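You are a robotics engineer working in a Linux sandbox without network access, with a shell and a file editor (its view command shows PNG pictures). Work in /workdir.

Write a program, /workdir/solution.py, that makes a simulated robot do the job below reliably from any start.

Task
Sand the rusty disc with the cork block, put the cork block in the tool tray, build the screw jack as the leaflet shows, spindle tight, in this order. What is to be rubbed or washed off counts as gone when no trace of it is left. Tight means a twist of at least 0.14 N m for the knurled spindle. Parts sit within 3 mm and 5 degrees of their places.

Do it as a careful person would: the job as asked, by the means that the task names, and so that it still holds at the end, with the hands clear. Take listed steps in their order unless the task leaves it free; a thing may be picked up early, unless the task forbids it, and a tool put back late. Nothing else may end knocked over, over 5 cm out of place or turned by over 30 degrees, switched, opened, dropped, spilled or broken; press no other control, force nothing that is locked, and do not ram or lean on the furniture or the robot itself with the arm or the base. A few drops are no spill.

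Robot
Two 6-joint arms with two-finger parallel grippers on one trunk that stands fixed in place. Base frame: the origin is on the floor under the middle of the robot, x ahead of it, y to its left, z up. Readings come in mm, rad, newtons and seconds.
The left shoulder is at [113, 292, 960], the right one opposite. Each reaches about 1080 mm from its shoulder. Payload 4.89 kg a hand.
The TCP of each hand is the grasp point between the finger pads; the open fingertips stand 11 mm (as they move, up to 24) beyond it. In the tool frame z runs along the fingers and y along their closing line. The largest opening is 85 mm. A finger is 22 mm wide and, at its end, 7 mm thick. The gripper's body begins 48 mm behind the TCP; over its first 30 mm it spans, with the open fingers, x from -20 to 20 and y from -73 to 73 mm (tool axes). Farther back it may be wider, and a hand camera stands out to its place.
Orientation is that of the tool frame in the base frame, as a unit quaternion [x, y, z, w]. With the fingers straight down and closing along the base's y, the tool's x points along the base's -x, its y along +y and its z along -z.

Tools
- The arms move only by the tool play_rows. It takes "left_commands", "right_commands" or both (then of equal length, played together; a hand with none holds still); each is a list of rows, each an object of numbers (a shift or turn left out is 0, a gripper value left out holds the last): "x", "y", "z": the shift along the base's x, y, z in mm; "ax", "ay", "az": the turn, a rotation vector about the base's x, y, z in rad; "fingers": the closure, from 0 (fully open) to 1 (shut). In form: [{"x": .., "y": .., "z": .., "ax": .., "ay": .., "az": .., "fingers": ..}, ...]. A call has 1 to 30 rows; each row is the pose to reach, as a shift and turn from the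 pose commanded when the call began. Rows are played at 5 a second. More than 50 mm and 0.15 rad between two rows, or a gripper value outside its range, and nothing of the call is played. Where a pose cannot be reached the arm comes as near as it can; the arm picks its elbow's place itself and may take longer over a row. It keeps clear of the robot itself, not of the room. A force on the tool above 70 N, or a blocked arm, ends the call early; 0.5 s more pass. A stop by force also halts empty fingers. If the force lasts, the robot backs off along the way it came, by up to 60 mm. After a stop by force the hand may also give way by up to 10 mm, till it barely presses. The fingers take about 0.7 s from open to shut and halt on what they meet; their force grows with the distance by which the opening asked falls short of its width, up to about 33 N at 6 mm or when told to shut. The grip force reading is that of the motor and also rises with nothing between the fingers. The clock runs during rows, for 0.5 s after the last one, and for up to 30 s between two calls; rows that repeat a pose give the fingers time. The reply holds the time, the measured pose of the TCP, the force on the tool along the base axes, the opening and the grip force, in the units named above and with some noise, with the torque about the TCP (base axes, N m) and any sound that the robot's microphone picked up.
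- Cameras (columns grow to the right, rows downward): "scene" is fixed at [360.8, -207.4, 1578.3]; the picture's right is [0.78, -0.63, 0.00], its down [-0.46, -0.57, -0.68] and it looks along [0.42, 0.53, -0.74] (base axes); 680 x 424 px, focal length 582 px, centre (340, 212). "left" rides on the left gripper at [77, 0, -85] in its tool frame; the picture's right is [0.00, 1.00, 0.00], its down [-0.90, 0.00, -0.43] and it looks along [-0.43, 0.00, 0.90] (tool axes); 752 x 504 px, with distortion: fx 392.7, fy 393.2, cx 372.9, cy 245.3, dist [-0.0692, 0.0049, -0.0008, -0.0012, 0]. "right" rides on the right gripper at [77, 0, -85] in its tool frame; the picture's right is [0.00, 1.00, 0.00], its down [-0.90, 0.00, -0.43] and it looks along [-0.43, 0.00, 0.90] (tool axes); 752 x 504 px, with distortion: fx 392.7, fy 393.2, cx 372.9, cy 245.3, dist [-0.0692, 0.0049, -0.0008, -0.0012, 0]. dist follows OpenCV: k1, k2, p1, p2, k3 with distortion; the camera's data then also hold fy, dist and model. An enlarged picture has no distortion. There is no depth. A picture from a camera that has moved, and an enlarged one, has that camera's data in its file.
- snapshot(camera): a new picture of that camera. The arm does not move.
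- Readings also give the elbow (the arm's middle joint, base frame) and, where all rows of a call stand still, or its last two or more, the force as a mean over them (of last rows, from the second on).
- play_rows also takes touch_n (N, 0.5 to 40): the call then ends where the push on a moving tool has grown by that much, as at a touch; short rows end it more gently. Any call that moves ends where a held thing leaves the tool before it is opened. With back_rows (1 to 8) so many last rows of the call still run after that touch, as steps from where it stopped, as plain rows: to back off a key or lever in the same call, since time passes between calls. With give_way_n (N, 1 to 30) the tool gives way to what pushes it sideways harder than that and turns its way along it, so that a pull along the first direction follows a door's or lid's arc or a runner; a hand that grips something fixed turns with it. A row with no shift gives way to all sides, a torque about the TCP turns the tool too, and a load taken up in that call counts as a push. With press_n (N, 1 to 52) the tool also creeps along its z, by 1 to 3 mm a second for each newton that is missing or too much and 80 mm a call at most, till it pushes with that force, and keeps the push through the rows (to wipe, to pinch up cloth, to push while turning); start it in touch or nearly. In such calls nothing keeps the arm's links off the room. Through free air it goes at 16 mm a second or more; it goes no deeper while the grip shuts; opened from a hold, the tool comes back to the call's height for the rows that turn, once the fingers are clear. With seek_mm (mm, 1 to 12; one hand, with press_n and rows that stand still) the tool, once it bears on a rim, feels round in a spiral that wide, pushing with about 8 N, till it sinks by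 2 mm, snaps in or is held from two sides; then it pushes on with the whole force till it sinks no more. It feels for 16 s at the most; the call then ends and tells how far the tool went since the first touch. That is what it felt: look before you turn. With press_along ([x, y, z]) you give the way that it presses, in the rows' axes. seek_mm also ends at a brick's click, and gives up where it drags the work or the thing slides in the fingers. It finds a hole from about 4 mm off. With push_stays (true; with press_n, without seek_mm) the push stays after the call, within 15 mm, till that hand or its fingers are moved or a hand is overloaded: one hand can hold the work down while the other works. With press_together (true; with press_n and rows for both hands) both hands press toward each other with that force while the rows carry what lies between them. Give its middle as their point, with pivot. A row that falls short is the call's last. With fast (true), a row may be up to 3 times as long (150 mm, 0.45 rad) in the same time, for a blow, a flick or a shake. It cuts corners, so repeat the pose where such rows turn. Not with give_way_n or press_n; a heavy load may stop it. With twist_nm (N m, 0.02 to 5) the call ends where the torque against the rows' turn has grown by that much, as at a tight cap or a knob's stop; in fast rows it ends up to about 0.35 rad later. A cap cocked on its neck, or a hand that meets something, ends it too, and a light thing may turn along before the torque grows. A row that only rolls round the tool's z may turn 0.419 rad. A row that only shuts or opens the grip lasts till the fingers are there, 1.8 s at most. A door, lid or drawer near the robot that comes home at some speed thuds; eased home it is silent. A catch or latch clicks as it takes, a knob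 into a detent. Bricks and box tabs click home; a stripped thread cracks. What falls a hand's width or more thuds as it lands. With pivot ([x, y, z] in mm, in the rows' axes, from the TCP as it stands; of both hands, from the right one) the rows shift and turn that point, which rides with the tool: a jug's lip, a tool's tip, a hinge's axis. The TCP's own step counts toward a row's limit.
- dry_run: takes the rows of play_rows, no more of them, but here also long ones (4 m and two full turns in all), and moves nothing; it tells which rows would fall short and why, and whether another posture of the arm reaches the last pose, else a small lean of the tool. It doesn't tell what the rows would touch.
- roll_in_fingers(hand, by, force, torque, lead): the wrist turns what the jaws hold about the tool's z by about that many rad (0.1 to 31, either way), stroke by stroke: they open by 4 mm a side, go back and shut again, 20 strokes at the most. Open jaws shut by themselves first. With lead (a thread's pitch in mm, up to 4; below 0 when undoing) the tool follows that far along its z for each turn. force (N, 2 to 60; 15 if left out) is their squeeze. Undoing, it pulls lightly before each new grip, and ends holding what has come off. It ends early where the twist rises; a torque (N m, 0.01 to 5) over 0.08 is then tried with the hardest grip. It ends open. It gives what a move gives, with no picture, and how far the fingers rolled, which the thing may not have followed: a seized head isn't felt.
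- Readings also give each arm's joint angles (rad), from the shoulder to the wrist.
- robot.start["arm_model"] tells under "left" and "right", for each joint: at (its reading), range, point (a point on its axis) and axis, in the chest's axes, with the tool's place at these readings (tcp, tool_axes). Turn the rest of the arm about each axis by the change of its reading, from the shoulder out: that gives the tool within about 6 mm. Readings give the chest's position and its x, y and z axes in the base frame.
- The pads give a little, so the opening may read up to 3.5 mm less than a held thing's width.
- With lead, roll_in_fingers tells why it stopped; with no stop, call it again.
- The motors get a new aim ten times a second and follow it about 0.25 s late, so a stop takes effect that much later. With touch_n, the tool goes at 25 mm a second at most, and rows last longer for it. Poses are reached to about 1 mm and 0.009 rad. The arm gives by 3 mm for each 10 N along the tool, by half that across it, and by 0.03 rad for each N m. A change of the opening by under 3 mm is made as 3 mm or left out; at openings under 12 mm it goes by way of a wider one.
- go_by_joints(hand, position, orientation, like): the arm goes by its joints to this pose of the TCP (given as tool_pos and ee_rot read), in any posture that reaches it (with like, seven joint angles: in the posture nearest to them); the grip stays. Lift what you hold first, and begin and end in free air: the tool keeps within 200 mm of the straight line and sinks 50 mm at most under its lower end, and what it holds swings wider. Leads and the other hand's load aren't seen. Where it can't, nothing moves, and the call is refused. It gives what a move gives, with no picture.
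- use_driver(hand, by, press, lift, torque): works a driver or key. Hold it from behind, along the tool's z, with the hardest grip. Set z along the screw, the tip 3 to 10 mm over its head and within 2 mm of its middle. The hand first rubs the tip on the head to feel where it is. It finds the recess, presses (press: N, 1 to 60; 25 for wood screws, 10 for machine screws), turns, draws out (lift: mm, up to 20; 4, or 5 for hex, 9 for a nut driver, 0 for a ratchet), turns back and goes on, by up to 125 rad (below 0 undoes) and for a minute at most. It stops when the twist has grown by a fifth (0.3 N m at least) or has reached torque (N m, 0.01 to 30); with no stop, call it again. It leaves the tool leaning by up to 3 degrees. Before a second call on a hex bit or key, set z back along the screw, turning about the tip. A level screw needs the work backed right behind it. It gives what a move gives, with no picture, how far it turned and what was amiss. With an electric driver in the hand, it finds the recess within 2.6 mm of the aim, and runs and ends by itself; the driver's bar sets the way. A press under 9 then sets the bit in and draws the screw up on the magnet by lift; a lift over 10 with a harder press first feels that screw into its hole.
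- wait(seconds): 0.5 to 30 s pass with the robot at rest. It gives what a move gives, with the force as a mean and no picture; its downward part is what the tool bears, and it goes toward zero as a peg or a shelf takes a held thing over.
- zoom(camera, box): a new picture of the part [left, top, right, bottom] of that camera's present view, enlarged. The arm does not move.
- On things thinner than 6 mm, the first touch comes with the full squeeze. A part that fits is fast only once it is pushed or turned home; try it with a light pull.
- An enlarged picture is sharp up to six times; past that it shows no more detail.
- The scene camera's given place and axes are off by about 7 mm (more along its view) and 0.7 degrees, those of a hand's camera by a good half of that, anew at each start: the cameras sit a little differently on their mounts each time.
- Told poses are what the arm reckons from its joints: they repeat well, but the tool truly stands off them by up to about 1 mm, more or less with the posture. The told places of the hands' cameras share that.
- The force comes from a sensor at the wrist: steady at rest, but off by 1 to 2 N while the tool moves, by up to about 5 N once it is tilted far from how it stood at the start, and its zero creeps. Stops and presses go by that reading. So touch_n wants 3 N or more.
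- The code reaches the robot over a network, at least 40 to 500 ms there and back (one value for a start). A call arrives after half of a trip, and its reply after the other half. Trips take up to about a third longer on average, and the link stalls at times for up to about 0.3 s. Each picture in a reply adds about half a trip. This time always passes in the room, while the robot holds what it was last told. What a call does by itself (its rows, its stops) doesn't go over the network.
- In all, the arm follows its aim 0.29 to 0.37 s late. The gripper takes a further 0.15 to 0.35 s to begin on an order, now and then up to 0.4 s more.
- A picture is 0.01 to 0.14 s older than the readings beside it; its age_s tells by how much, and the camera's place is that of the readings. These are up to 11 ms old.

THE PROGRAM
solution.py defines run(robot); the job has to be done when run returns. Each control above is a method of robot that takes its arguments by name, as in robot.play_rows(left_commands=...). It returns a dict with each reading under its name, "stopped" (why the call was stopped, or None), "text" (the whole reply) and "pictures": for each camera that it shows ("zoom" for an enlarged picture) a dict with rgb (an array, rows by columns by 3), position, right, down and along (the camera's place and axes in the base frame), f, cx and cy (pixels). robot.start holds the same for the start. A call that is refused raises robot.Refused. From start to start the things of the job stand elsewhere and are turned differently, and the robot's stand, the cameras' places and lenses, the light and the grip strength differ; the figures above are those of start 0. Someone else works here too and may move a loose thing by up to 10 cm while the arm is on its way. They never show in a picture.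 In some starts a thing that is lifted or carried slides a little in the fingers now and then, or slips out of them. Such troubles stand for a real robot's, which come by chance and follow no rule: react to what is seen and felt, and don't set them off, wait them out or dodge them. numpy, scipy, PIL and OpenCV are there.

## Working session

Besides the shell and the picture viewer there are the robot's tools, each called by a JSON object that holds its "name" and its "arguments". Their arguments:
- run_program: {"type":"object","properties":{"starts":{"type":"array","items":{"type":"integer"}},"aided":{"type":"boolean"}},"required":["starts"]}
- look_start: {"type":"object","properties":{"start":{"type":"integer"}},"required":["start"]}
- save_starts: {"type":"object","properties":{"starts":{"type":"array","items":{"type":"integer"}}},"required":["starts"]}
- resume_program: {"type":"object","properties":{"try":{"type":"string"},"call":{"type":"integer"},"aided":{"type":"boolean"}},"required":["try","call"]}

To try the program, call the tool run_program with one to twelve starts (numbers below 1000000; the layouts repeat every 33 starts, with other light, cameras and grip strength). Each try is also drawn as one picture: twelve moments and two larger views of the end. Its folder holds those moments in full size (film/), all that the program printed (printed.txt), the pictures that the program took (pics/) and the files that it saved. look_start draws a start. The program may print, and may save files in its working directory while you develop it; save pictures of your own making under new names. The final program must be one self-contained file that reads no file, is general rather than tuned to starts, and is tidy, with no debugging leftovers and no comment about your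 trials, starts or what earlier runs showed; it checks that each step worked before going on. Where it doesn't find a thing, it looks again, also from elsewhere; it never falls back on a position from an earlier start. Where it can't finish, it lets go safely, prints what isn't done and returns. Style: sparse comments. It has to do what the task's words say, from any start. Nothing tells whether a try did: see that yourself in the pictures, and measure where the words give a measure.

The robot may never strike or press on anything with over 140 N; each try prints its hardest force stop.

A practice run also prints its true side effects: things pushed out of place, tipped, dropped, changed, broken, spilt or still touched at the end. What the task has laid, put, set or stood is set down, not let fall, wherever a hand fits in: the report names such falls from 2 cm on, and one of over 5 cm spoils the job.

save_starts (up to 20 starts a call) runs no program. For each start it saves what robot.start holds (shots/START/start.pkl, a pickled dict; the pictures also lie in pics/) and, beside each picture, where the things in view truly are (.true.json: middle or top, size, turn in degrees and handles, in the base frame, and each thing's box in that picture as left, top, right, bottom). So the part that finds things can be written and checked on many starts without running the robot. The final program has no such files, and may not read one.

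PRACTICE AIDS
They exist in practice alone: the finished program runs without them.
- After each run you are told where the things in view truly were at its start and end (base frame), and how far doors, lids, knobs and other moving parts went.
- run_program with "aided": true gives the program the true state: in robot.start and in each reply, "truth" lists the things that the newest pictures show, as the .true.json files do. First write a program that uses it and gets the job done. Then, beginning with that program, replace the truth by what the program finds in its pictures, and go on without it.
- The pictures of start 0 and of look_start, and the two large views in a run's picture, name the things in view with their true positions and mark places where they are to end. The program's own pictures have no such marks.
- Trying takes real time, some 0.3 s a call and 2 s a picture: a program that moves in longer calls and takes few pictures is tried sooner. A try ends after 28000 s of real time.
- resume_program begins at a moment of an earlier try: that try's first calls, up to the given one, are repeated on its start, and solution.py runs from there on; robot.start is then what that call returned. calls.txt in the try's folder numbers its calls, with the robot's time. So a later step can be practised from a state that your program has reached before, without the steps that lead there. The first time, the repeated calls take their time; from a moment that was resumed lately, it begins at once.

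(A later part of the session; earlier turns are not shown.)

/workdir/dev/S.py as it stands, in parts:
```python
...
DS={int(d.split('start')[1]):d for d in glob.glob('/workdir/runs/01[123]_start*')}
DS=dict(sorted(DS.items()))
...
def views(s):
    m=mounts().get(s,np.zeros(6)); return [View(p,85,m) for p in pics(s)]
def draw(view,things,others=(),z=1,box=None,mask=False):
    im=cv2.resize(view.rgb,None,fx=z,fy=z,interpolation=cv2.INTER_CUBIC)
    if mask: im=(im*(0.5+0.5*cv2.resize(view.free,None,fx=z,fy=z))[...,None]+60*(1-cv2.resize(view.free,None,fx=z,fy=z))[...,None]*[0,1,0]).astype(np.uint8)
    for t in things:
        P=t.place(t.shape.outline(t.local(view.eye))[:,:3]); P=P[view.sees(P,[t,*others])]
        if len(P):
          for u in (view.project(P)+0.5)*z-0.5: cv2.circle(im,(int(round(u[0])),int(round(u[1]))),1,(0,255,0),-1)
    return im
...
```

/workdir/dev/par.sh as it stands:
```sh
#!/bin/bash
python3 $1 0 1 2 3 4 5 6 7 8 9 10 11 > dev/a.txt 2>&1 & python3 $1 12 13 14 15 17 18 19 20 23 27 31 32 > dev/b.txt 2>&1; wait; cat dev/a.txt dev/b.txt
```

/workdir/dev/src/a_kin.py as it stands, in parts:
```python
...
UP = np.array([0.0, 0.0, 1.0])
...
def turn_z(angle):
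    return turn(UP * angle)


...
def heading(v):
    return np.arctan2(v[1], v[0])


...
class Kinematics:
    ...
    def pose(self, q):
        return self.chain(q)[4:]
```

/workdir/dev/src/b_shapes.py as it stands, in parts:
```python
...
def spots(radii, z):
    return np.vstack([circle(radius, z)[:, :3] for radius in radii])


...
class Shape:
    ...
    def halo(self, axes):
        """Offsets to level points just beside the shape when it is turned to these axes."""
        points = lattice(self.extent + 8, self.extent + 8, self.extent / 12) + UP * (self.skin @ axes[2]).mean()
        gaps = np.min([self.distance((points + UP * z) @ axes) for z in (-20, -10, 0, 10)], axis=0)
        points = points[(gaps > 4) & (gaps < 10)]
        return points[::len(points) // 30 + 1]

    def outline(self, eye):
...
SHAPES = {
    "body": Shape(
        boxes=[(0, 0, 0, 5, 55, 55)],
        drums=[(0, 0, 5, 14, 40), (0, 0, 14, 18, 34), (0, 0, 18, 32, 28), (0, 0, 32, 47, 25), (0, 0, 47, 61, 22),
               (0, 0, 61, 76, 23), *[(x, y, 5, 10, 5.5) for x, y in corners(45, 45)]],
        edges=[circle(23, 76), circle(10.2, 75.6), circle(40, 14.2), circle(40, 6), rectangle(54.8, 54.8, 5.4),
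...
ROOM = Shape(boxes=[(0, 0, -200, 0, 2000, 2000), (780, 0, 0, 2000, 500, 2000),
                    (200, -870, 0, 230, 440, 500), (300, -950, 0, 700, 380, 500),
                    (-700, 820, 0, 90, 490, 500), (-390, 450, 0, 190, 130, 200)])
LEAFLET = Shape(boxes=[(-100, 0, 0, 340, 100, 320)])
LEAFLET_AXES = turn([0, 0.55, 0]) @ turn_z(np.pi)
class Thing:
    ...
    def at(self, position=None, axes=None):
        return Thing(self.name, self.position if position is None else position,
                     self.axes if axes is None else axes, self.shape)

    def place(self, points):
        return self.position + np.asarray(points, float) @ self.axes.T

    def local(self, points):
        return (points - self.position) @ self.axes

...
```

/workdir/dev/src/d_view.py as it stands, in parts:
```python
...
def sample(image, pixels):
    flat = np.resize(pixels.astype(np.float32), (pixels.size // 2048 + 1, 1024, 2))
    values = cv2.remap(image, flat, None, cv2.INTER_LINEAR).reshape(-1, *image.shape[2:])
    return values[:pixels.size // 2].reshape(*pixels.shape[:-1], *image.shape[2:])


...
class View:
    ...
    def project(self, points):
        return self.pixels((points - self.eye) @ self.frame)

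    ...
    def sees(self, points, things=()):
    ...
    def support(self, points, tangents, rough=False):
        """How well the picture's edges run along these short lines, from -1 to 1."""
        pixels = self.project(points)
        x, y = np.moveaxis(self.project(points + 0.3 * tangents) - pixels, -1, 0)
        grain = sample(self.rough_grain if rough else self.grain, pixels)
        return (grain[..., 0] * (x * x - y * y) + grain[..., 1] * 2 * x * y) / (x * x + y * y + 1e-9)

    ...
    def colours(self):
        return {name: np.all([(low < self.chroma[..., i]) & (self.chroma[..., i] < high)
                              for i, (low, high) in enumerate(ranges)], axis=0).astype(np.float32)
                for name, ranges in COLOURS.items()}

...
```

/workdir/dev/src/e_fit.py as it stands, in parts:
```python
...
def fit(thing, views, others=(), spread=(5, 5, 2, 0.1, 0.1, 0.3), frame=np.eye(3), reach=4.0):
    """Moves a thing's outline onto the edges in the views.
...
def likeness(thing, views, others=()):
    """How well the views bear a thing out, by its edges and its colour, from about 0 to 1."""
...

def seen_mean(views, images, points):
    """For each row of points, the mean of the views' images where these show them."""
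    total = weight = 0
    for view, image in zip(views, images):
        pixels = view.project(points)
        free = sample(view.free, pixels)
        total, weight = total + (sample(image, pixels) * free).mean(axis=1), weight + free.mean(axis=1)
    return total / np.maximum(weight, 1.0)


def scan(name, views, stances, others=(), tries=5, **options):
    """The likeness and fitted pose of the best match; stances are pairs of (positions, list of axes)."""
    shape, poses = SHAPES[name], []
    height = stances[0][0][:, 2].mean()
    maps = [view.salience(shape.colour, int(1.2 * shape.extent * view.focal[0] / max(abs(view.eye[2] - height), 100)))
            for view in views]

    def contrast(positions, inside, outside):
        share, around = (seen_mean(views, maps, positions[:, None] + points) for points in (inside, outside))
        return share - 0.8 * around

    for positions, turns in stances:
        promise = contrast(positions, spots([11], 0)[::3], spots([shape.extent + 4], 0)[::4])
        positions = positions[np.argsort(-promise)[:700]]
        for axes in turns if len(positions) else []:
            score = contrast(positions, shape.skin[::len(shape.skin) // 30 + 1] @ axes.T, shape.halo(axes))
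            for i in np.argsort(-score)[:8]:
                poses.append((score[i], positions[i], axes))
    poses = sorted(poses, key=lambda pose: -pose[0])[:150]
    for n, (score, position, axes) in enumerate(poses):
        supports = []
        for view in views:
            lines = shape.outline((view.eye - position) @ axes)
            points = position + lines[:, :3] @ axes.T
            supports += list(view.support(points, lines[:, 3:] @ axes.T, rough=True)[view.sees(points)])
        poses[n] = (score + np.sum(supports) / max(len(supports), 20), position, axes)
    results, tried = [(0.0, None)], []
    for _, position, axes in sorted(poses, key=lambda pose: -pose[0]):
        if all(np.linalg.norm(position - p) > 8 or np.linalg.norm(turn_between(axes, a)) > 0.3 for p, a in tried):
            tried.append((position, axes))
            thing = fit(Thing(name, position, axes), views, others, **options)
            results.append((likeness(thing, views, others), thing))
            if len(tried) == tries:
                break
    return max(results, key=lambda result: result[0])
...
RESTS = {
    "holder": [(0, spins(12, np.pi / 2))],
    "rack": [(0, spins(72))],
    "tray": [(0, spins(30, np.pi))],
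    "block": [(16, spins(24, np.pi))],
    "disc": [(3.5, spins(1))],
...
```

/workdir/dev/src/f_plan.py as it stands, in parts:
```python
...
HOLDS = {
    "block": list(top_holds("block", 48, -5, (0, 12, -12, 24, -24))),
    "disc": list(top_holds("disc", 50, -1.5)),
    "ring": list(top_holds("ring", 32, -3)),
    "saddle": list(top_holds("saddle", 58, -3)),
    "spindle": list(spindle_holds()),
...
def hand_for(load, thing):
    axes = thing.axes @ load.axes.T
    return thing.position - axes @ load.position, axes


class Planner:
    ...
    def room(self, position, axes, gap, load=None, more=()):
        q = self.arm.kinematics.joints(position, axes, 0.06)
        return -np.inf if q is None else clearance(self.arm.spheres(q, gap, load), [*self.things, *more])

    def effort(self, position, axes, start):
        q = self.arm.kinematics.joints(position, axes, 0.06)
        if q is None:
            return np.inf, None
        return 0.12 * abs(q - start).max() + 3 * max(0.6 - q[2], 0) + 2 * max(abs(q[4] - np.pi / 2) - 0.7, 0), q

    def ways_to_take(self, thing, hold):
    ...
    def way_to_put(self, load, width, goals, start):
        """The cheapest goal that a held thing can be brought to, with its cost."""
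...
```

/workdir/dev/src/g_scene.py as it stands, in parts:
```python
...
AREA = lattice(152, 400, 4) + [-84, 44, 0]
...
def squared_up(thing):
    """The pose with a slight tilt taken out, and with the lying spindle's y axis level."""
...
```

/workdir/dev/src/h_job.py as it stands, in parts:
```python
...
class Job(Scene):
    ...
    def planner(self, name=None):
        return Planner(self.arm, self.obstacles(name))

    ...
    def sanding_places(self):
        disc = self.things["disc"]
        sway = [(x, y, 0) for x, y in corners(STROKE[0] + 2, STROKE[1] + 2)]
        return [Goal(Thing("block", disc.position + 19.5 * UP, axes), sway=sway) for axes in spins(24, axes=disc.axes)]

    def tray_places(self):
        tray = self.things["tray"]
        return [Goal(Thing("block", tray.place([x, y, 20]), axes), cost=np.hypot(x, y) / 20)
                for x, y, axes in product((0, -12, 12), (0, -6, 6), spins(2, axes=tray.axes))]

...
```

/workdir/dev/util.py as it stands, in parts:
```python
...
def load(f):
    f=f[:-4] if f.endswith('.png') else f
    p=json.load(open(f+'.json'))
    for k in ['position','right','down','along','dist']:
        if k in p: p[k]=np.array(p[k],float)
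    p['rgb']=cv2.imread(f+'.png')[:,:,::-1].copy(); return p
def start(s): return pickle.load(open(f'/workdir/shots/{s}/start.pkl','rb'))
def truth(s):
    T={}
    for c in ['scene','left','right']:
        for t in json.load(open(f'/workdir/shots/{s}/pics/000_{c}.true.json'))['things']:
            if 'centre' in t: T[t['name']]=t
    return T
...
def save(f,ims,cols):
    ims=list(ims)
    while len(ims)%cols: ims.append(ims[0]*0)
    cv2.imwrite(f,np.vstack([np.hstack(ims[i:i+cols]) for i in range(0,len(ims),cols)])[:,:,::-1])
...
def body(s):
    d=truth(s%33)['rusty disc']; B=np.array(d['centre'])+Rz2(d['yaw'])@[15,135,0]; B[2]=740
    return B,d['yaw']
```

View /workdir/dev/m.png

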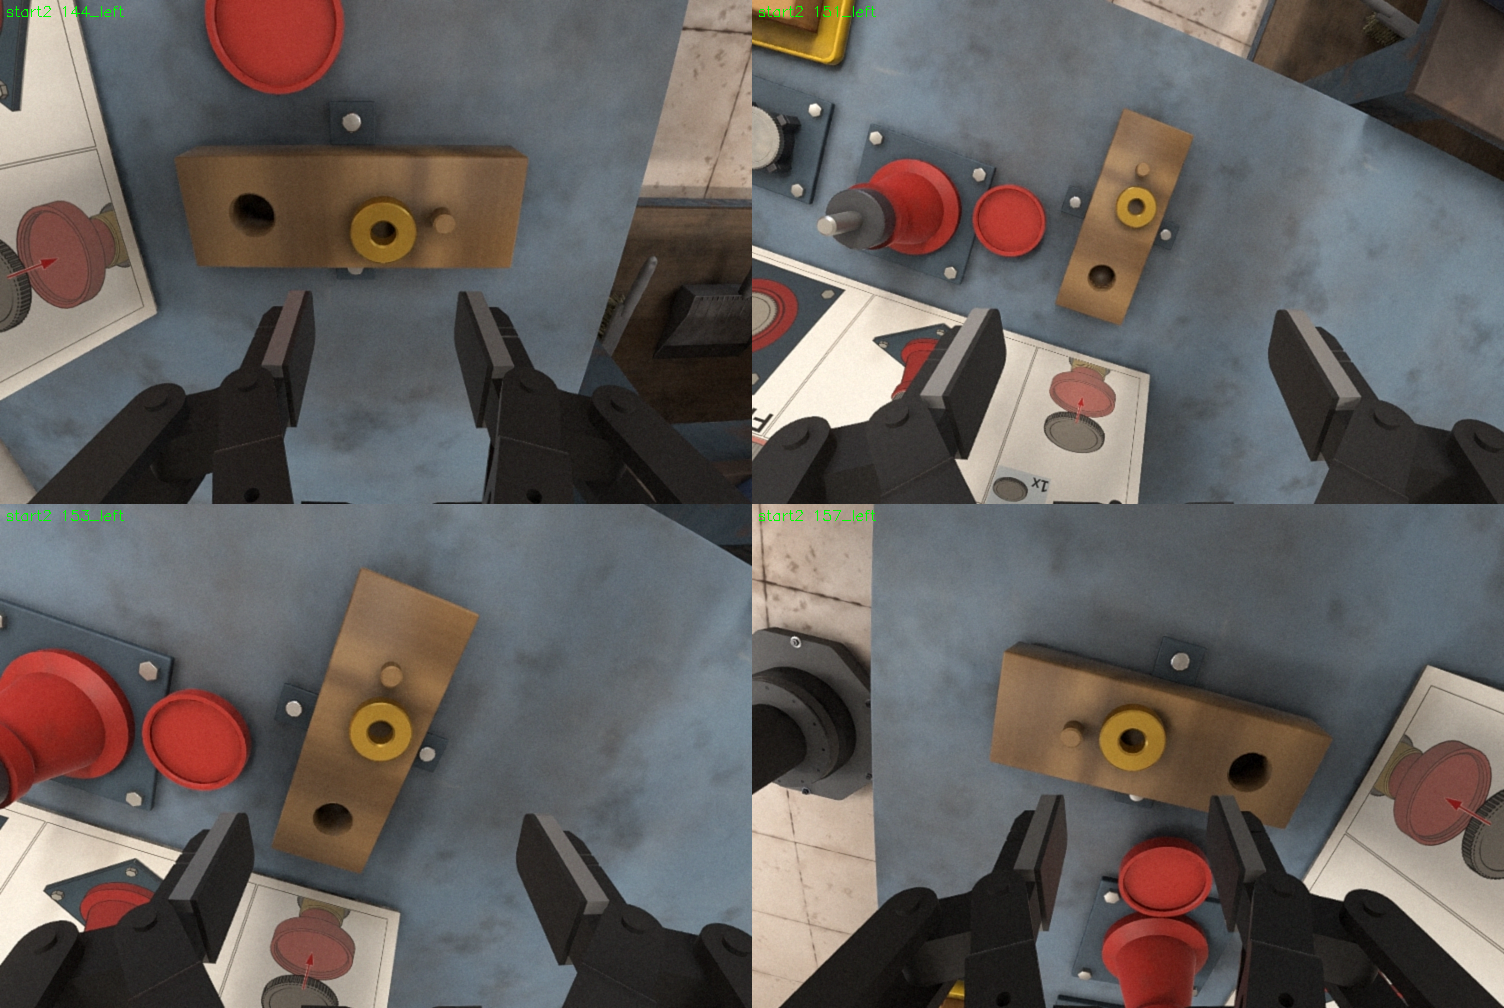

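```bash
cd /workdir && cat dev/util.py | head -60; cat > dev/log.py <<'EOF'


def LOG(*a):
    def f(x):
        if isinstance(x, np.ndarray): return np.array2string(x, precision=2, suppress_small=True)
        if isinstance(x, float): return f"{x:.2f}"
        return str(x)
    for name in ("log.txt", "trace.txt"):
        with open(name, "a") as o: print(f"[{NCALL[0]}]", *map(f, a), file=o)
NCALL = [0]
JOBS = []
_run = run
_init = Job.__init__
def _init2(self, robot):
    _init(self, robot); JOBS.append(self)
Job.__init__ = _init2
def _state():
    j = JOBS[0]
    t = lambda x: x and (x.name, x.position, x.axes)
    return dict(things={n: t(x) for n, x in j.things.items()}, room=[t(x) for x in j.room], load=t(j.load), mount=j.mount,
                hand=j.arm.hand, pos=j.arm.position, axes=j.arm.axes, q=j.arm.q, gap=j.arm.gap, width=j.width)
def run(robot):
    import traceback, builtins, pickle, os, time
    os.makedirs("s", exist_ok=True)
    t0 = time.process_time()
    class P:
        def __getattr__(s, k):
            v = getattr(robot, k)
            if k in ("start", "Refused"): return v
            def g(*a, **kw):
                NCALL[0] += 1
                r = v(*a, **kw)
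                h = JOBS[0].arm.hand
                with open("trace.txt", "a") as o:
                    print(f"[{NCALL[0]}]", k, {a: (len(b) if a.endswith("commands") else b) for a, b in kw.items()}, f"cpu {time.process_time()-t0:.0f}",
                          *[r.get(x) for x in ("t", h + "_tool_pos", h + "_contact_force", h + "_ft_torque", h + "_finger_gap", "sound") if x in r],
                          [l for l in r["text"].split("\n") if l.startswith(("stopped", "sound", "heard", "felt", "note"))] or "", file=o)
                if r.get("pictures") and k in ("snapshot", "zoom"):
                    p = dict(next(iter(r["pictures"].values()))); rgb = np.asarray(p.pop("rgb"), np.uint8)
                    cv2.imwrite(f"s/{NCALL[0]:03d}.png", rgb[..., ::-1])
                    pickle.dump((p, _state()), open(f"s/{NCALL[0]:03d}.pkl", "wb"))
                return r
            return g
    global print
    def print(*a, **k):
        if "file" not in k: LOG("PRINT", *a)
        builtins.print(*a, **k)
    try: _run(P())
    except Exception:
        LOG(traceback.format_exc()); builtins.print(traceback.format_exc()[-500:])
    LOG("cpu", time.process_time() - t0)
EOF
cat > dev/t10.py <<'EOF'
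from S import *
F=pickle.load(open('dev/fits.pkl','rb'))
for s in [int(a) for a in sys.argv[1:]] or DS:
    V=views(s)[1:4]; th={n:Thing(n,*v) for n,v in F[s].items()}; r=th['rack']; o=[x for x in th.values() if x.name in('body','holder')]
    sc,t=scan('rack',V,[(th['body'].place(AREA),RESTS['rack'][0][1])],o,spread=(5,5,0.5,.001,.001,.3))
    f=fit(t.at(axes=t.axes@turn_z(np.pi)),V,o,(2,2,.5,.001,.001,.1))
    dark=[np.mean([sample(v.tone.mean(2),v.project(x.place(spots([2,5],26)+[55,0,0]))).mean() for v in V if v.sees(x.place([[55,0,26]]))[0]]) for x in (t,f)]
    print(s,f'{sc:.2f} flip {likeness(f,V,o):.2f}',t.position-r.position,f'{t.axes[:,0]@r.axes[:,0]:.2f}',np.array(dark),flush=True)
EOF
dev/par.sh dev/t10.py
```

```text
import json,pickle,numpy as np,cv2,sys
sys.path.insert(0,'/workdir/dev')
from lib0 import proj
def load(f):
    f=f[:-4] if f.endswith('.png') else f
    p=json.load(open(f+'.json'))
    for k in ['position','right','down','along','dist']:
        if k in p: p[k]=np.array(p[k],float)
    p['rgb']=cv2.imread(f+'.png')[:,:,::-1].copy(); return p
def start(s): return pickle.load(open(f'/workdir/shots/{s}/start.pkl','rb'))
def truth(s):
    T={}
    for c in ['scene','left','right']:
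        for t in json.load(open(f'/workdir/shots/{s}/pics/000_{c}.true.json'))['things']:
            if 'centre' in t: T[t['name']]=t
    return T
def ortho(pic,c,z,hx,hy,res,yaw=0):
    a=np.arange(hx,-hx,-res); b=np.arange(hy,-hy,-res)
    B,A=np.meshgrid(b,a); cs,sn=np.cos(np.radians(yaw)),np.sin(np.radians(yaw))
    P=np.stack([c[0]+A*cs-B*sn,c[1]+A*sn+B*cs,np.full_like(A,z)],-1)
    uv=proj(pic,P.reshape(-1,3)).reshape(*A.shape,2).astype(np.float32)
    return cv2.remap(pic['rgb'],uv[...,0],uv[...,1],cv2.INTER_CUBIC)
def ray(pic,u,v):
    if 'dist' in pic:
        K=np.array([[pic['f'],0,pic['cx']],[0,pic['fy'],pic['cy']],[0,0,1]])
        x,y=cv2.undistortPoints(np.array([[[u,v]]],float),K,pic['dist'])[0,0]
    else: x,y=(u-pic['cx'])/pic['f'],(v-pic['cy'])/pic['f']
    return pic['along']+x*pic['right']+y*pic['down']
def hit(pic,u,v,z):
    d=ray(pic,u,v); return pic['position']+d*(z-pic['position'][2])/d[2]
def tri(obs):
    A=np.zeros((3,3)); b=np.zeros(3)
    for pic,u,v in obs:
        d=ray(pic,u,v); d/=np.linalg.norm(d); M=np.eye(3)-np.outer(d,d); A+=M; b+=M@pic['position']
    return np.linalg.solve(A,b)
def save(f,ims,cols):
    ims=list(ims)
    while len(ims)%cols: ims.append(ims[0]*0)
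    cv2.imwrite(f,np.vstack([np.hstack(ims[i:i+cols]) for i in range(0,len(ims),cols)])[:,:,::-1])
def Rz2(a):
    c,s=np.cos(np.radians(a)),np.sin(np.radians(a)); return np.array([[c,-s,0],[s,c,0],[0,0,1]])
def body(s):
    d=truth(s%33)['rusty disc']; B=np.array(d['centre'])+Rz2(d['yaw'])@[15,135,0]; B[2]=740
    return B,d['yaw']
0 0.72 flip 0.61 [-0.23  0.04 -0.25] 1.00 [3.9  4.35]
1 0.76 flip 0.62 [-2.3  -0.03  0.03] 1.00 [3.56 4.65]
2 0.77 flip 0.61 [-0.16  0.13 -0.23] 1.00 [3.74 4.81]
3 0.78 flip 0.62 [-0.01  0.02  0.06] 1.00 [3.73 4.74]
4 0.75 flip 0.54 [-0.05 -0.09  0.03] 1.00 [3.87 4.53]
5 0.73 flip 0.58 [-0.02  0.1  -0.15] 1.00 [4.   4.59]
6 0.81 flip 0.61 [-0.07 -0.18  0.19] 1.00 [3.66 4.79]
7 0.77 flip 0.61 [-0.21  0.17 -0.34] 1.00 [3.62 4.67]
8 0.76 flip 0.58 [0.07 0.5  0.85] 1.00 [3.47 4.99]
9 0.79 flip 0.58 [-0.19  0.08  0.07] 1.00 [3.85 4.76]
10 0.76 flip 0.58 [-0.35 -0.42 -0.17] 1.00 [3.68 4.68]
11 0.77 flip 0.60 [-0.41  0.03 -0.45] 1.00 [3.65 4.48]
12 0.81 flip 0.62 [-0.14  0.03  0.02] 1.00 [3.68 4.79]
13 0.77 flip 0.60 [-0.01 -0.07  0.19] 1.00 [3.66 4.44]
14 0.79 flip 0.58 [-0.21  0.05 -0.15] 1.00 [3.67 4.64]
15 0.57 flip 0.55 [9.7  0.03 0.22] -1.00 [4.69 4.49]
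17 0.64 flip 0.61 [ 6.94 -6.56 -0.07] 1.00 [4.33 4.86]
18 0.45 flip 0.44 [24.07  0.35  0.24] 1.00 [4.64 4.45]
19 0.76 flip 0.55 [-0.12 -0.12  0.11] 1.00 [3.76 4.61]
20 0.43 flip 0.40 [-13.74   0.19   0.02] -1.00 [4.74 4.5 ]
23 0.64 flip 0.62 [9.67 0.19 0.26] 1.00 [4.53 4.85]
27 0.80 flip 0.62 [-0.1   0.1   0.74] 1.00 [3.96 4.89]
31 0.71 flip 0.57 [-0.15  0.1  -0.59] 1.00 [3.59 4.58]
32 0.57 flip 0.49 [14.84 -0.08  0.17] -1.00 [4.62 4.79]
```

```bash
cd /workdir && python3 - <<'EOF'
import re
s=open('dev/src/e_fit.py').read()
a=s.index("    for positions, turns in stances:\n        promise")
b=s.index("    results, tried = ")
s=s[:a]+'''    core, rim = spots([10, max(shape.extent / 4, 12)], 0)[::5], spots([shape.extent + 4], 0)[::4]
    for positions, turns in stances:
        positions = positions[np.argsort(-contrast(positions, core, rim))[:800]]
        for axes in turns if len(positions) else []:
            scores = contrast(positions, shape.skin[::len(shape.skin) // 30 + 1] @ axes.T, shape.halo(axes))
            for _ in range(3):
                near = np.linalg.norm(positions - positions[scores.argmax()], axis=1) < 0.6 * shape.extent
                best = np.argsort(-np.where(near, scores, -9))[:30]
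                groups.append((scores[best], positions[best], axes))
                scores[near] = -9
    poses = []
    for scores, positions, axes in sorted(groups, key=lambda group: -group[0][0])[:70]:
        total = count = 0
        for view in views:
            lines = shape.outline((view.eye - positions[0]) @ axes)
            points = positions[:, None] + lines[:, :3] @ axes.T
            total += view.support(points, lines[:, 3:] @ axes.T, rough=True).sum(axis=1)
            count += sample(view.free, view.project(points)).sum(axis=1)
        poses += zip(scores + 1.5 * total / np.maximum(count, 20), positions, [axes] * len(scores))
'''+s[b:]
s=s.replace("shape, poses = SHAPES[name], []","shape, groups = SHAPES[name], []")
open('dev/src/e_fit.py','w').write(s)
EOF
dev/par.sh dev/t10.py; cat dev/t7.py
```

```text
0 0.72 flip 0.61 [-0.23  0.04 -0.25] 1.00 [3.9  4.35]
1 0.78 flip 0.62 [-0.05 -0.01  0.05] 1.00 [3.67 4.65]
2 0.77 flip 0.61 [-0.16  0.13 -0.23] 1.00 [3.74 4.81]
3 0.78 flip 0.62 [-0.    0.03  0.06] 1.00 [3.73 4.74]
4 0.75 flip 0.54 [-0.06 -0.1   0.03] 1.00 [3.87 4.53]
5 0.73 flip 0.58 [-0.02  0.1  -0.15] 1.00 [4.   4.59]
6 0.81 flip 0.61 [-0.07 -0.18  0.19] 1.00 [3.66 4.79]
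7 0.77 flip 0.61 [-0.23  0.18 -0.35] 1.00 [3.62 4.67]
8 0.76 flip 0.58 [0.07 0.5  0.85] 1.00 [3.47 4.99]
9 0.79 flip 0.58 [-0.2   0.09  0.06] 1.00 [3.85 4.76]
10 0.76 flip 0.58 [-0.35 -0.42 -0.17] 1.00 [3.68 4.68]
11 0.77 flip 0.60 [-0.41  0.03 -0.45] 1.00 [3.65 4.48]
12 0.81 flip 0.62 [-0.14  0.03  0.02] 1.00 [3.68 4.79]
13 0.77 flip 0.60 [-0.02 -0.07  0.19] 1.00 [3.66 4.44]
14 0.79 flip 0.58 [-0.21  0.05 -0.15] 1.00 [3.67 4.64]
15 0.78 flip 0.59 [0.12 0.05 0.27] 1.00 [3.84 4.68]
17 0.84 flip 0.64 [ 0.08  0.24 -0.01] 1.00 [3.71 4.87]
18 0.76 flip 0.59 [-0.12  0.34  0.26] 1.00 [3.75 4.58]
19 0.77 flip 0.55 [-1.05 -0.13  0.09] 1.00 [3.69 4.61]
20 0.72 flip 0.53 [0.1  0.16 0.11] 1.00 [3.91 4.72]
23 0.79 flip 0.61 [-0.16  0.21  0.22] 1.00 [3.92 4.88]
27 0.80 flip 0.62 [-0.1   0.1   0.74] 1.00 [3.96 4.89]
31 0.71 flip 0.57 [-0.15  0.1  -0.59] 1.00 [3.59 4.58]
32 0.74 flip 0.57 [-0.   -0.07  0.2 ] 1.00 [3.86 4.7 ]
from S import *
F=pickle.load(open('dev/fits.pkl','rb'))
def ground(P,th,z0):
    P=P.copy(); P[:,2]=z0
    for h in (4,28):
        for t in th:
            if t.name in('body','rack','tray','holder'):
                ins=t.distance(np.c_[P[:,:2],np.full(len(P),z0+h-1)])<0
                P[ins,2]=z0+h
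    return P
for s in [int(a) for a in sys.argv[1:]] or DS:
    V=views(s); B,y=util.body(s); W=turn_z(np.radians(y)); th=[Thing('body',*F[s]['body'])]; body=th[0]
    L=body.position+(lattice(150,400,4)+[-85,45,0])@W.T; line=f'{s:2d}'
    for k in ['holder','rack','tray','block','saddle','ring','disc','spindle']:
        if k not in os.environ.get('K',k): th+=[Thing(k,*F[s][k])] if k in F[s] else []; continue
        t0=time.time(); P=ground(L,th,body.position[2]) if k not in('holder','rack','tray') else L
        if k=='disc': P=np.array([th[1].place([0,0,20])])
        st=[]
        for h,turns in RESTS[k]:
            Q=P+UP*h
            if k!='disc': Q=Q[np.min([t.distance(Q) for t in th],axis=0)>(10 if k=='spindle' else -3)]
            st.append((Q,turns))
        q,t=scan(k,V[1:4],st,th,spread=(5,5,3,.15,.15,.3) if k=='spindle' else (5,5,2,.03,.03,.3))
        e=np.linalg.norm(t.position-F[s][k][0]) if t and k in F[s] else -1
        q2=0
        if k not in('disc',):
            q2,t2=scan(k,V[1:4],[(Q[np.linalg.norm(Q-t.position,axis=1)>35],tu) for Q,tu in st],th+[t],spread=(5,5,3,.15,.15,.3))
        line+=f' {k[:3]} {q:.2f}/{q2:.2f} {e:3.1f} {time.time()-t0:.0f}s|'; th.append(t)
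    print(line,flush=True)
```

```bash
cd /workdir && time dev/par.sh dev/t7.py; time dev/par.sh dev/t9.py
```

```text
 0 hol 0.75/0.18 0.2 2s| rac 0.71/0.36 0.6 3s| tra 0.99/0.35 1.4 2s| blo 0.95/0.40 0.6 1s| sad 0.93/0.18 0.2 1s| rin 0.92/0.27 0.4 1s| dis 0.96/0.00 0.4 0s| spi 0.58/0.16 0.2 4s|
 1 hol 0.83/0.26 0.2 2s| rac 0.78/0.40 0.2 3s| tra 0.99/0.27 0.4 2s| blo 0.92/0.22 0.1 1s| sad 0.95/0.22 0.5 1s| rin 0.95/0.22 0.4 1s| dis 0.97/0.00 0.4 0s| spi 0.55/0.27 0.2 3s|
 2 hol 0.80/0.26 0.5 2s| rac 0.77/0.42 0.2 3s| tra 0.97/0.29 1.0 2s| blo 0.96/0.32 0.4 2s| sad 0.93/0.27 0.3 1s| rin 0.94/0.24 0.5 1s| dis 0.97/0.00 0.3 0s| spi 0.54/0.22 0.1 3s|
 3 hol 0.82/0.18 0.2 2s| rac 0.78/0.41 0.1 3s| tra 0.99/0.27 0.8 2s| blo 0.95/0.29 0.2 2s| sad 0.95/0.21 0.2 1s| rin 0.94/0.30 0.4 1s| dis 0.97/0.00 0.3 0s| spi 0.62/0.18 0.2 3s|
 4 hol 0.83/0.20 0.5 2s| rac 0.75/0.35 0.2 3s| tra 0.96/0.00 2.4 2s| blo 0.93/0.20 0.2 1s| sad 0.96/0.21 0.5 1s| rin 0.92/0.30 0.3 1s| dis 0.97/0.00 0.3 0s| spi 0.64/0.27 0.3 3s|
 5 hol 0.82/0.19 0.2 2s| rac 0.72/0.39 0.2 4s| tra 0.98/0.33 0.1 2s| blo 0.96/0.24 0.1 2s| sad 0.94/0.13 0.2 2s| rin 0.92/0.31 0.4 1s| dis 0.97/0.00 0.4 0s| spi 0.32/0.28 276.6 3s|
 6 hol 0.82/0.20 0.2 2s| rac 0.81/0.39 0.2 3s| tra 0.95/0.26 2.3 2s| blo 0.91/0.18 1.2 2s| sad 0.94/0.28 0.2 2s| rin 0.95/0.25 0.6 1s| dis 0.97/0.00 0.2 0s| spi 0.55/0.20 0.4 4s|
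 7 hol 0.83/0.20 0.7 2s| rac 0.77/0.41 0.5 3s| tra 0.97/0.29 1.5 2s| blo 0.95/0.29 0.3 1s| sad 0.96/0.25 0.4 1s| rin 0.95/0.28 0.2 1s| dis 0.97/0.00 0.1 0s| spi 0.56/0.27 0.7 3s|
 8 hol 0.81/0.21 0.2 2s| rac 0.75/0.39 1.1 3s| tra 0.94/0.25 1.7 2s| blo 0.94/0.38 0.4 1s| sad 0.95/0.12 1.4 1s| rin 0.96/0.27 1.1 1s| dis 0.96/0.00 0.4 0s| spi 0.52/0.19 0.6 3s|
 9 hol 0.85/0.21 0.4 2s| rac 0.79/0.35 0.2 4s| tra 0.96/0.32 2.7 2s| blo 0.93/0.19 1.0 2s| sad 0.94/0.22 0.4 1s| rin 0.92/0.23 0.2 1s| dis 0.97/0.00 0.6 0s| spi 0.55/0.26 0.4 3s|
10 hol 0.81/0.22 0.8 2s| rac 0.77/0.45 1.0 3s| tra 0.95/0.25 2.1 2s| blo 0.95/0.30 0.6 1s| sad 0.91/0.21 0.9 1s| rin 0.94/0.30 0.8 1s| dis 0.97/0.00 1.2 0s| spi 0.50/0.19 1.2 3s|
11 hol 0.85/0.32 0.5 2s| rac 0.77/0.45 0.7 3s| tra 0.99/0.27 -1.0 2s| blo 0.94/0.22 0.4 1s| sad 0.94/0.19 0.5 1s| rin 0.92/0.24 0.5 1s| dis 0.97/0.00 0.5 0s| spi 0.57/0.16 0.3 3s|
12 hol 0.84/0.24 0.3 2s| rac 0.81/0.53 0.2 3s| tra 0.99/0.27 1.3 2s| blo 0.93/0.56 0.2 1s| sad 0.93/0.15 0.5 1s| rin 0.95/0.22 0.4 1s| dis 0.97/0.00 0.1 0s| spi 0.57/0.30 1.1 3s|
13 hol 0.80/0.19 0.2 2s| rac 0.77/0.38 0.2 3s| tra 0.58/0.38 -1.0 2s| blo 0.93/0.30 0.7 1s| sad 0.92/0.18 1.2 1s| rin 0.91/0.28 0.4 1s| dis 0.96/0.00 0.1 0s| spi 0.55/0.16 0.4 3s|
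14 hol 0.85/0.20 0.3 2s| rac 0.79/0.35 0.3 4s| tra 0.98/0.28 1.7 2s| blo 0.96/0.17 0.3 2s| sad 0.96/0.14 0.1 1s| rin 0.93/0.20 0.3 1s| dis 0.97/0.00 0.3 0s| spi 0.65/0.26 0.1 3s|
15 hol 0.82/0.17 0.3 2s| rac 0.78/0.38 0.3 3s| tra 0.97/0.42 2.3 2s| blo 0.87/0.31 0.9 1s| sad 0.95/0.14 0.5 1s| rin 0.91/0.31 0.3 1s| dis 0.97/0.00 0.1 0s| spi 0.57/0.28 0.5 3s|
17 hol 0.85/0.24 0.6 2s| rac 0.84/0.49 0.3 3s| tra 0.98/0.33 0.6 2s| blo 0.95/0.51 0.3 1s| sad 0.96/0.34 0.2 1s| rin 0.95/0.29 0.2 1s| dis 0.97/0.00 0.6 0s| spi 0.39/0.25 2.5 3s|
18 hol 0.79/0.22 0.3 2s| rac 0.76/0.33 0.4 4s| tra 0.94/0.21 2.1 2s| blo 0.96/0.40 0.8 1s| sad 0.90/0.13 0.7 1s| rin 0.92/0.26 0.6 1s| dis 0.96/0.00 0.2 0s| spi 0.26/0.15 124.6 3s|
19 hol 0.82/0.22 0.2 2s| rac 0.76/0.37 0.3 4s| tra 0.98/0.14 1.5 2s| blo 0.96/0.18 0.8 2s| sad 0.94/0.24 0.2 2s| rin 0.92/0.23 0.3 1s| dis 0.97/0.00 0.2 0s| spi 0.52/0.35 0.4 3s|
20 hol 0.80/0.22 0.6 2s| rac 0.72/0.38 0.2 4s| tra 0.95/0.13 2.6 2s| blo 0.95/0.19 0.7 1s| sad 0.92/0.20 0.1 1s| rin 0.91/0.30 0.3 1s| dis 0.97/0.00 0.4 0s| spi 0.60/0.33 0.3 3s|
23 hol 0.83/0.18 0.5 2s| rac 0.79/0.47 0.2 3s| tra 0.98/0.26 2.8 2s| blo 0.97/0.26 0.2 2s| sad 0.96/0.23 0.5 1s| rin 0.94/0.24 0.4 1s| dis 0.97/0.00 0.4 0s| spi 0.68/0.41 0.1 4s|
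27 hol 0.81/0.20 0.4 2s| rac 0.80/0.45 0.8 3s| tra 0.98/0.32 1.0 2s| blo 0.93/0.32 0.7 2s| sad 0.95/0.26 0.7 1s| rin 0.94/0.18 1.4 1s| dis 0.97/0.00 0.4 0s| spi 0.52/0.37 1.8 3s|
31 hol 0.78/0.19 0.4 2s| rac 0.71/0.46 0.7 3s| tra 0.98/0.24 1.9 2s| blo 0.95/0.28 0.4 1s| sad 0.93/0.26 0.2 2s| rin 0.94/0.20 0.6 1s| dis 0.97/0.00 0.1 0s| spi 0.52/0.22 1.4 3s|
32 hol 0.85/0.20 0.3 2s| rac 0.74/0.43 0.3 3s| tra 0.99/0.30 -1.0 2s| blo 0.93/0.24 0.2 1s| sad 0.91/0.21 0.3 1s| rin 0.94/0.31 0.6 1s| dis 0.97/0.00 0.1 0s| spi 0.60/0.08 1.0 3s|
 0 body 0.49 429.7 hol 0.06 4s | blo NONE shift spi w40 g56 2s | spi NONE shift spi w40 g56 0s | rin c0.0 l0 g16 0s | sad c0.0 l0 g16 0s | dis c0.0 l0 g16 0s
 1 body 0.79 0.8 hol 0.83 5s | blo c0.0 l0 g16 0s | spi NONE shift spi w16 g32 0s | rin c0.0 l0 g16 0s | sad c0.0 l0 g16 0s | dis c0.0 l0 g16 0s
 2 body 0.82 0.6 hol 0.81 5s | blo c0.0 l0 g16 0s | spi c0.0 l45 g16 0s | rin c0.0 l0 g16 0s | sad c0.0 l0 g16 0s | dis c0.0 l0 g16 0s
/workdir/dev/t9.py:27: RuntimeWarning: invalid value encountered in arccos
  a=hand_for(p[0].load,p[1])[1]; line+=f' | {n[:3]} c{p[0].cost:.1f} l{np.degrees(np.arccos(-a[2,2])):.0f} g{p[2]-p[0].width:.0f}'
 3 body 0.83 0.4 hol 0.82 5s | blo c0.0 l0 g16 0s | spi NONE shift spi w16 g32 0s | rin c0.0 lnan g16 0s | sad c0.0 l0 g16 0s | dis c0.0 l0 g16 0s
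 4 body 0.82 1.9 hol 0.83 5s | blo c0.0 l0 g16 0s | spi NONE shift spi w16 g32 0s | rin c0.0 l0 g16 0s | sad c0.0 l0 g16 0s | dis c0.0 l0 g16 0s
 5 body 0.82 0.8 hol 0.81 6s | blo c0.8 l0 g16 0s | spi c0.0 l46 g16 0s | rin c0.0 l0 g16 0s | sad c0.0 l0 g16 0s | dis c0.0 l0 g16 0s
 6 body 0.78 0.8 hol 0.82 6s | blo c0.0 l0 g16 0s | spi NONE shift spi w40 g56 0s | rin c0.0 l0 g16 0s | sad c0.0 l0 g16 0s | dis c0.0 l0 g16 0s
 7 body 0.84 0.3 hol 0.84 5s | blo c0.0 l0 g16 0s | spi NONE shift spi w16 g32 0s | rin c0.0 l0 g16 0s | sad c0.0 l0 g16 0s | dis c0.0 l0 g16 0s
 8 body 0.81 0.8 hol 0.82 5s | blo NONE shift blo w48 g64 3s | spi NONE shift spi w16 g32 0s | rin c0.8 l11 g16 0s | sad c2.2 l32 g16 0s | dis c0.0 l0 g16 0s
 9 body 0.85 1.9 hol 0.85 6s | blo c0.0 l0 g16 0s | spi c0.3 l37 g16 0s | rin c0.0 l0 g16 0s | sad c0.0 l0 g16 0s | dis c0.0 l0 g16 0s
10 body 0.78 1.6 hol 0.81 5s | blo c0.0 l0 g16 0s | spi NONE shift spi w16 g32 0s | rin c0.0 l0 g16 0s | sad c0.0 lnan g16 0s | dis c0.0 l0 g16 0s
11 body 0.79 2.0 hol 0.85 6s | blo c0.0 l0 g16 0s | spi c0.3 l36 g16 0s | rin c0.0 l0 g16 0s | sad c0.0 l0 g16 0s | dis c0.0 l0 g16 0s
12 body 0.15 277.6 hol 0.21 5s | blo c0.0 l0 g16 0s | spi NONE shift spi w16 g32 0s | rin c0.0 l0 g16 0s | sad c0.0 l0 g16 0s | dis c0.0 l0 g16 0s
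13 body 0.84 2.1 hol 0.81 5s | blo NONE shift blo w48 g64 2s | spi NONE shift spi w40 g56 0s | rin c0.0 l0 g16 0s | sad c0.0 l0 g16 0s | dis c0.0 l0 g16 0s
14 body 0.83 1.2 hol 0.85 5s | blo c0.0 l0 g16 0s | spi c0.0 l22 g16 0s | rin c0.0 l0 g16 0s | sad c0.0 l0 g16 0s | dis c0.0 l0 g16 0s
15 body 0.83 1.7 hol 0.82 5s | blo c0.0 l0 g16 0s | spi c1.1 l20 g16 0s | rin c0.0 l0 g16 0s | sad c0.0 l0 g16 0s | dis c0.0 l0 g16 0s
17 body 0.74 1.1 hol 0.85 5s | blo c0.8 l11 g16 0s | spi c0.0 l45 g16 0s | rin c0.0 l0 g16 0s | sad c0.0 l0 g16 0s | dis c0.0 l0 g16 0s
/workdir/dev/t9.py:27: RuntimeWarning: invalid value encountered in arccos
  a=hand_for(p[0].load,p[1])[1]; line+=f' | {n[:3]} c{p[0].cost:.1f} l{np.degrees(np.arccos(-a[2,2])):.0f} g{p[2]-p[0].width:.0f}'
18 body 0.82 0.7 hol 0.78 6s | blo c0.0 l0 g16 0s | spi c0.0 l45 g16 0s | rin c0.0 l0 g16 0s | sad c0.0 lnan g16 0s | dis c0.0 l0 g16 0s
19 body 0.77 0.2 hol 0.82 6s | blo c0.0 l0 g16 0s | spi NONE shift spi w16 g32 0s | rin c0.0 l0 g16 0s | sad c0.0 l0 g16 0s | dis c0.0 l0 g16 0s
20 body 0.78 1.7 hol 0.80 5s | blo c0.0 l0 g16 0s | spi NONE shift spi w16 g32 0s | rin c0.0 l0 g16 0s | sad c0.0 l0 g16 0s | dis c0.0 l0 g16 0s
23 body 0.82 1.3 hol 0.84 6s | blo c0.0 l0 g16 0s | spi c0.0 l21 g16 0s | rin c0.0 l0 g16 0s | sad c0.0 lnan g16 0s | dis c0.0 l0 g16 0s
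27 body 0.83 1.5 hol 0.81 6s | blo c0.0 l0 g16 0s | spi NONE shift spi w40 g56 0s | rin c0.0 l0 g16 0s | sad c0.0 l0 g16 0s | dis c0.0 l0 g16 0s
31 body 0.77 0.6 hol 0.77 6s | blo c0.0 l0 g16 0s | spi NONE shift spi w12 g28 0s | rin c0.0 l0 g16 0s | sad c0.0 l0 g16 0s | dis c0.0 l0 g16 0s
32 body 0.81 1.1 hol 0.86 5s | blo c0.0 l0 g16 0s | spi c0.7 l29 g10 0s | rin c0.0 l0 g16 0s | sad c0.0 l0 g16 0s | dis c0.0 l0 g16 0s
real	2m51.836s
user	5m39.668s
sys	0m0.584s

real	1m18.965s
user	2m35.041s
sys	0m0.595s
```

```bash
cd /workdir && cat > dev/t11.py <<'EOF'
from S import *
F=pickle.load(open('dev/fits.pkl','rb')); ims=[]
for s in (0,12):
    V=views(s)[:4]; b=Thing('body',*F[s]['body']); print(likeness(b,V))
    for v in V:
        im=draw(v,[b]); im[v.colours['red']>0]=(255,0,255); ims.append(cv2.resize(im,None,fx=.5,fy=.5))
        print(sample(v.chroma,v.project(b.place(b.shape.skin))).mean(0), sample(v.colours['red'],v.project(b.place(b.shape.skin))).mean())
save('dev/m.png',ims,4)
EOF
python3 dev/t11.py
```

```text
0.7903818494613074
[0.92 0.13] 1.0
[0.9  0.13] 0.9987597
[0.93 0.14] 1.0
[0.91 0.13] 1.0
0.82509024138411
[0.87 0.09] 1.0
[0.86 0.09] 0.9963646
[0.91 0.1 ] 1.0
[0.89 0.1 ] 1.0
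```

View /workdir/dev/m.png

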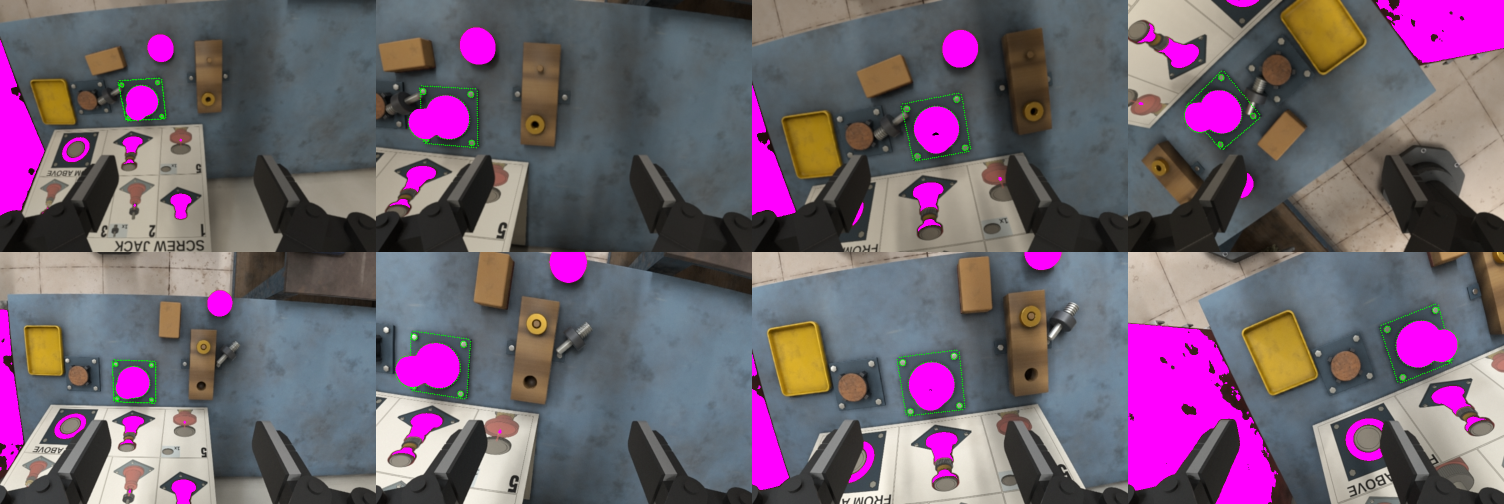

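```bash
cd /workdir && python3 - <<'EOF'
s=open('dev/src/e_fit.py').read()
s=s.replace("def seen_mean(views, images, points):","def seen_mean(views, images, points, least):")
s=s.replace("np.maximum(weight, 1.0)","np.maximum(weight, least)")
s=s.replace('''        share, around = (seen_mean(views, maps, positions[:, None] + points) for points in (inside, outside))
        return share - 0.8 * around
''','''        return (seen_mean(views, maps, positions[:, None] + inside, (len(views) + 1) / 2)
                - 0.8 * seen_mean(views, maps, positions[:, None] + outside, 0.05))
''')
open('dev/src/e_fit.py','w').write(s)
EOF
python3 dev/t9.py 0 12 | cut -c1-40
cat > dev/t12.py <<'EOF'
from S import *
F=pickle.load(open('dev/fits.pkl','rb'))
class R:
    def __init__(s,st): s.start=st
for s in (8,13):
    V=views(s); st=start(s); J=Job(R(st)); B,y=util.body(s); W=turn_z(np.radians(y))
    J.arm=J.arms[int(B[1]<0)]; J.things={n:squared_up(Thing(n,*v)) for n,v in F[s].items()}; J.things['disc']=J.things['disc'].at(axes=W)
    if 'tray' not in J.things: J.things['tray']=scan('tray',V[:4],[(B+AREA@W.T,RESTS['tray'][0][1])])[1]
    J.room=[Thing("room",B,W,ROOM),Thing("leaflet",B+W@[50,0,0],W@LEAFLET_AXES,LEAFLET)]
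    t=J.things['tray']; print(s,B,y,'tray',J.room[0].local(t.position),np.degrees(heading(W.T@t.axes[:,0])),'dist',np.linalg.norm((t.position-J.arm.kinematics.base)[:2]),truth(s).get('tool tray',{}).get('centre'))
    P=J.planner('block')
    for h in HOLDS['block'][::5]:
        print(h.cost,len(list(P.ways_to_take(J.things['block'],h))),P.way_to_put(h.load,48,J.sanding_places(),J.arm.q)[0],P.way_to_put(h.load,48,J.tray_places(),J.arm.q)[0],
          [(round(float(P.effort(*hand_for(h.load,g.pose),J.arm.q)[0]),1),round(float(P.room(*hand_for(h.load,g.pose.at(g.pose.position+4*UP)),60,h.load)),1)) for g in J.tray_places()[:2]])
EOF
python3 dev/t12.py
```

```text
 0 body 0.79 1.0 hol 0.75 6s | blo NONE 
12 body 0.83 0.4 hol 0.84 6s | blo c0.0 
8 [ 870.07 -289.15  740.  ] -45.0 tray [-127.9  -236.26    0.83] 5.956748144840176 dist 555.1163022275286 [612.0, -367.0, 747.0]
0.0 1 inf inf [(0.1, -16.9), (0.3, -16.9)]
0.8 1 0.0855392821984512 inf [(0.1, -18.1), (0.3, -36.7)]
0.8 1 0.1266599655561103 inf [(0.1, -36.7), (0.3, -18.1)]
1.52 1 0.09154118230755065 inf [(0.1, -35.1), (0.3, -62.2)]
1.52 0 0.16371254372846544 inf [(0.1, -62.2), (0.3, -35.1)]
2.2 1 0.1003333509795191 inf [(0.1, -50.9), (0.3, -82.4)]
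2.2 0 0.1659845735521732 inf [(0.2, -82.4), (0.3, -50.9)]
13 [869. 259. 740.] 0.0 tray [  60.71 -252.29   -0.82] 88.88045322265683 dist 962.8209060450254 None
0.0 2 0.14710434001343226 inf [(inf, -inf), (inf, -inf)]
0.8 2 0.14951144182923126 inf [(inf, -inf), (inf, -inf)]
0.8 2 0.1363627787665198 inf [(inf, -inf), (inf, -inf)]
1.52 2 0.15366529507945187 inf [(inf, -inf), (inf, -inf)]
1.52 2 0.13036218029429525 inf [(inf, -inf), (inf, -inf)]
2.2 1 0.15907417226553852 inf [(1.2, -33.7), (inf, -inf)]
2.2 1 0.131323232922097 inf [(inf, -inf), (1.0, -31.0)]
```

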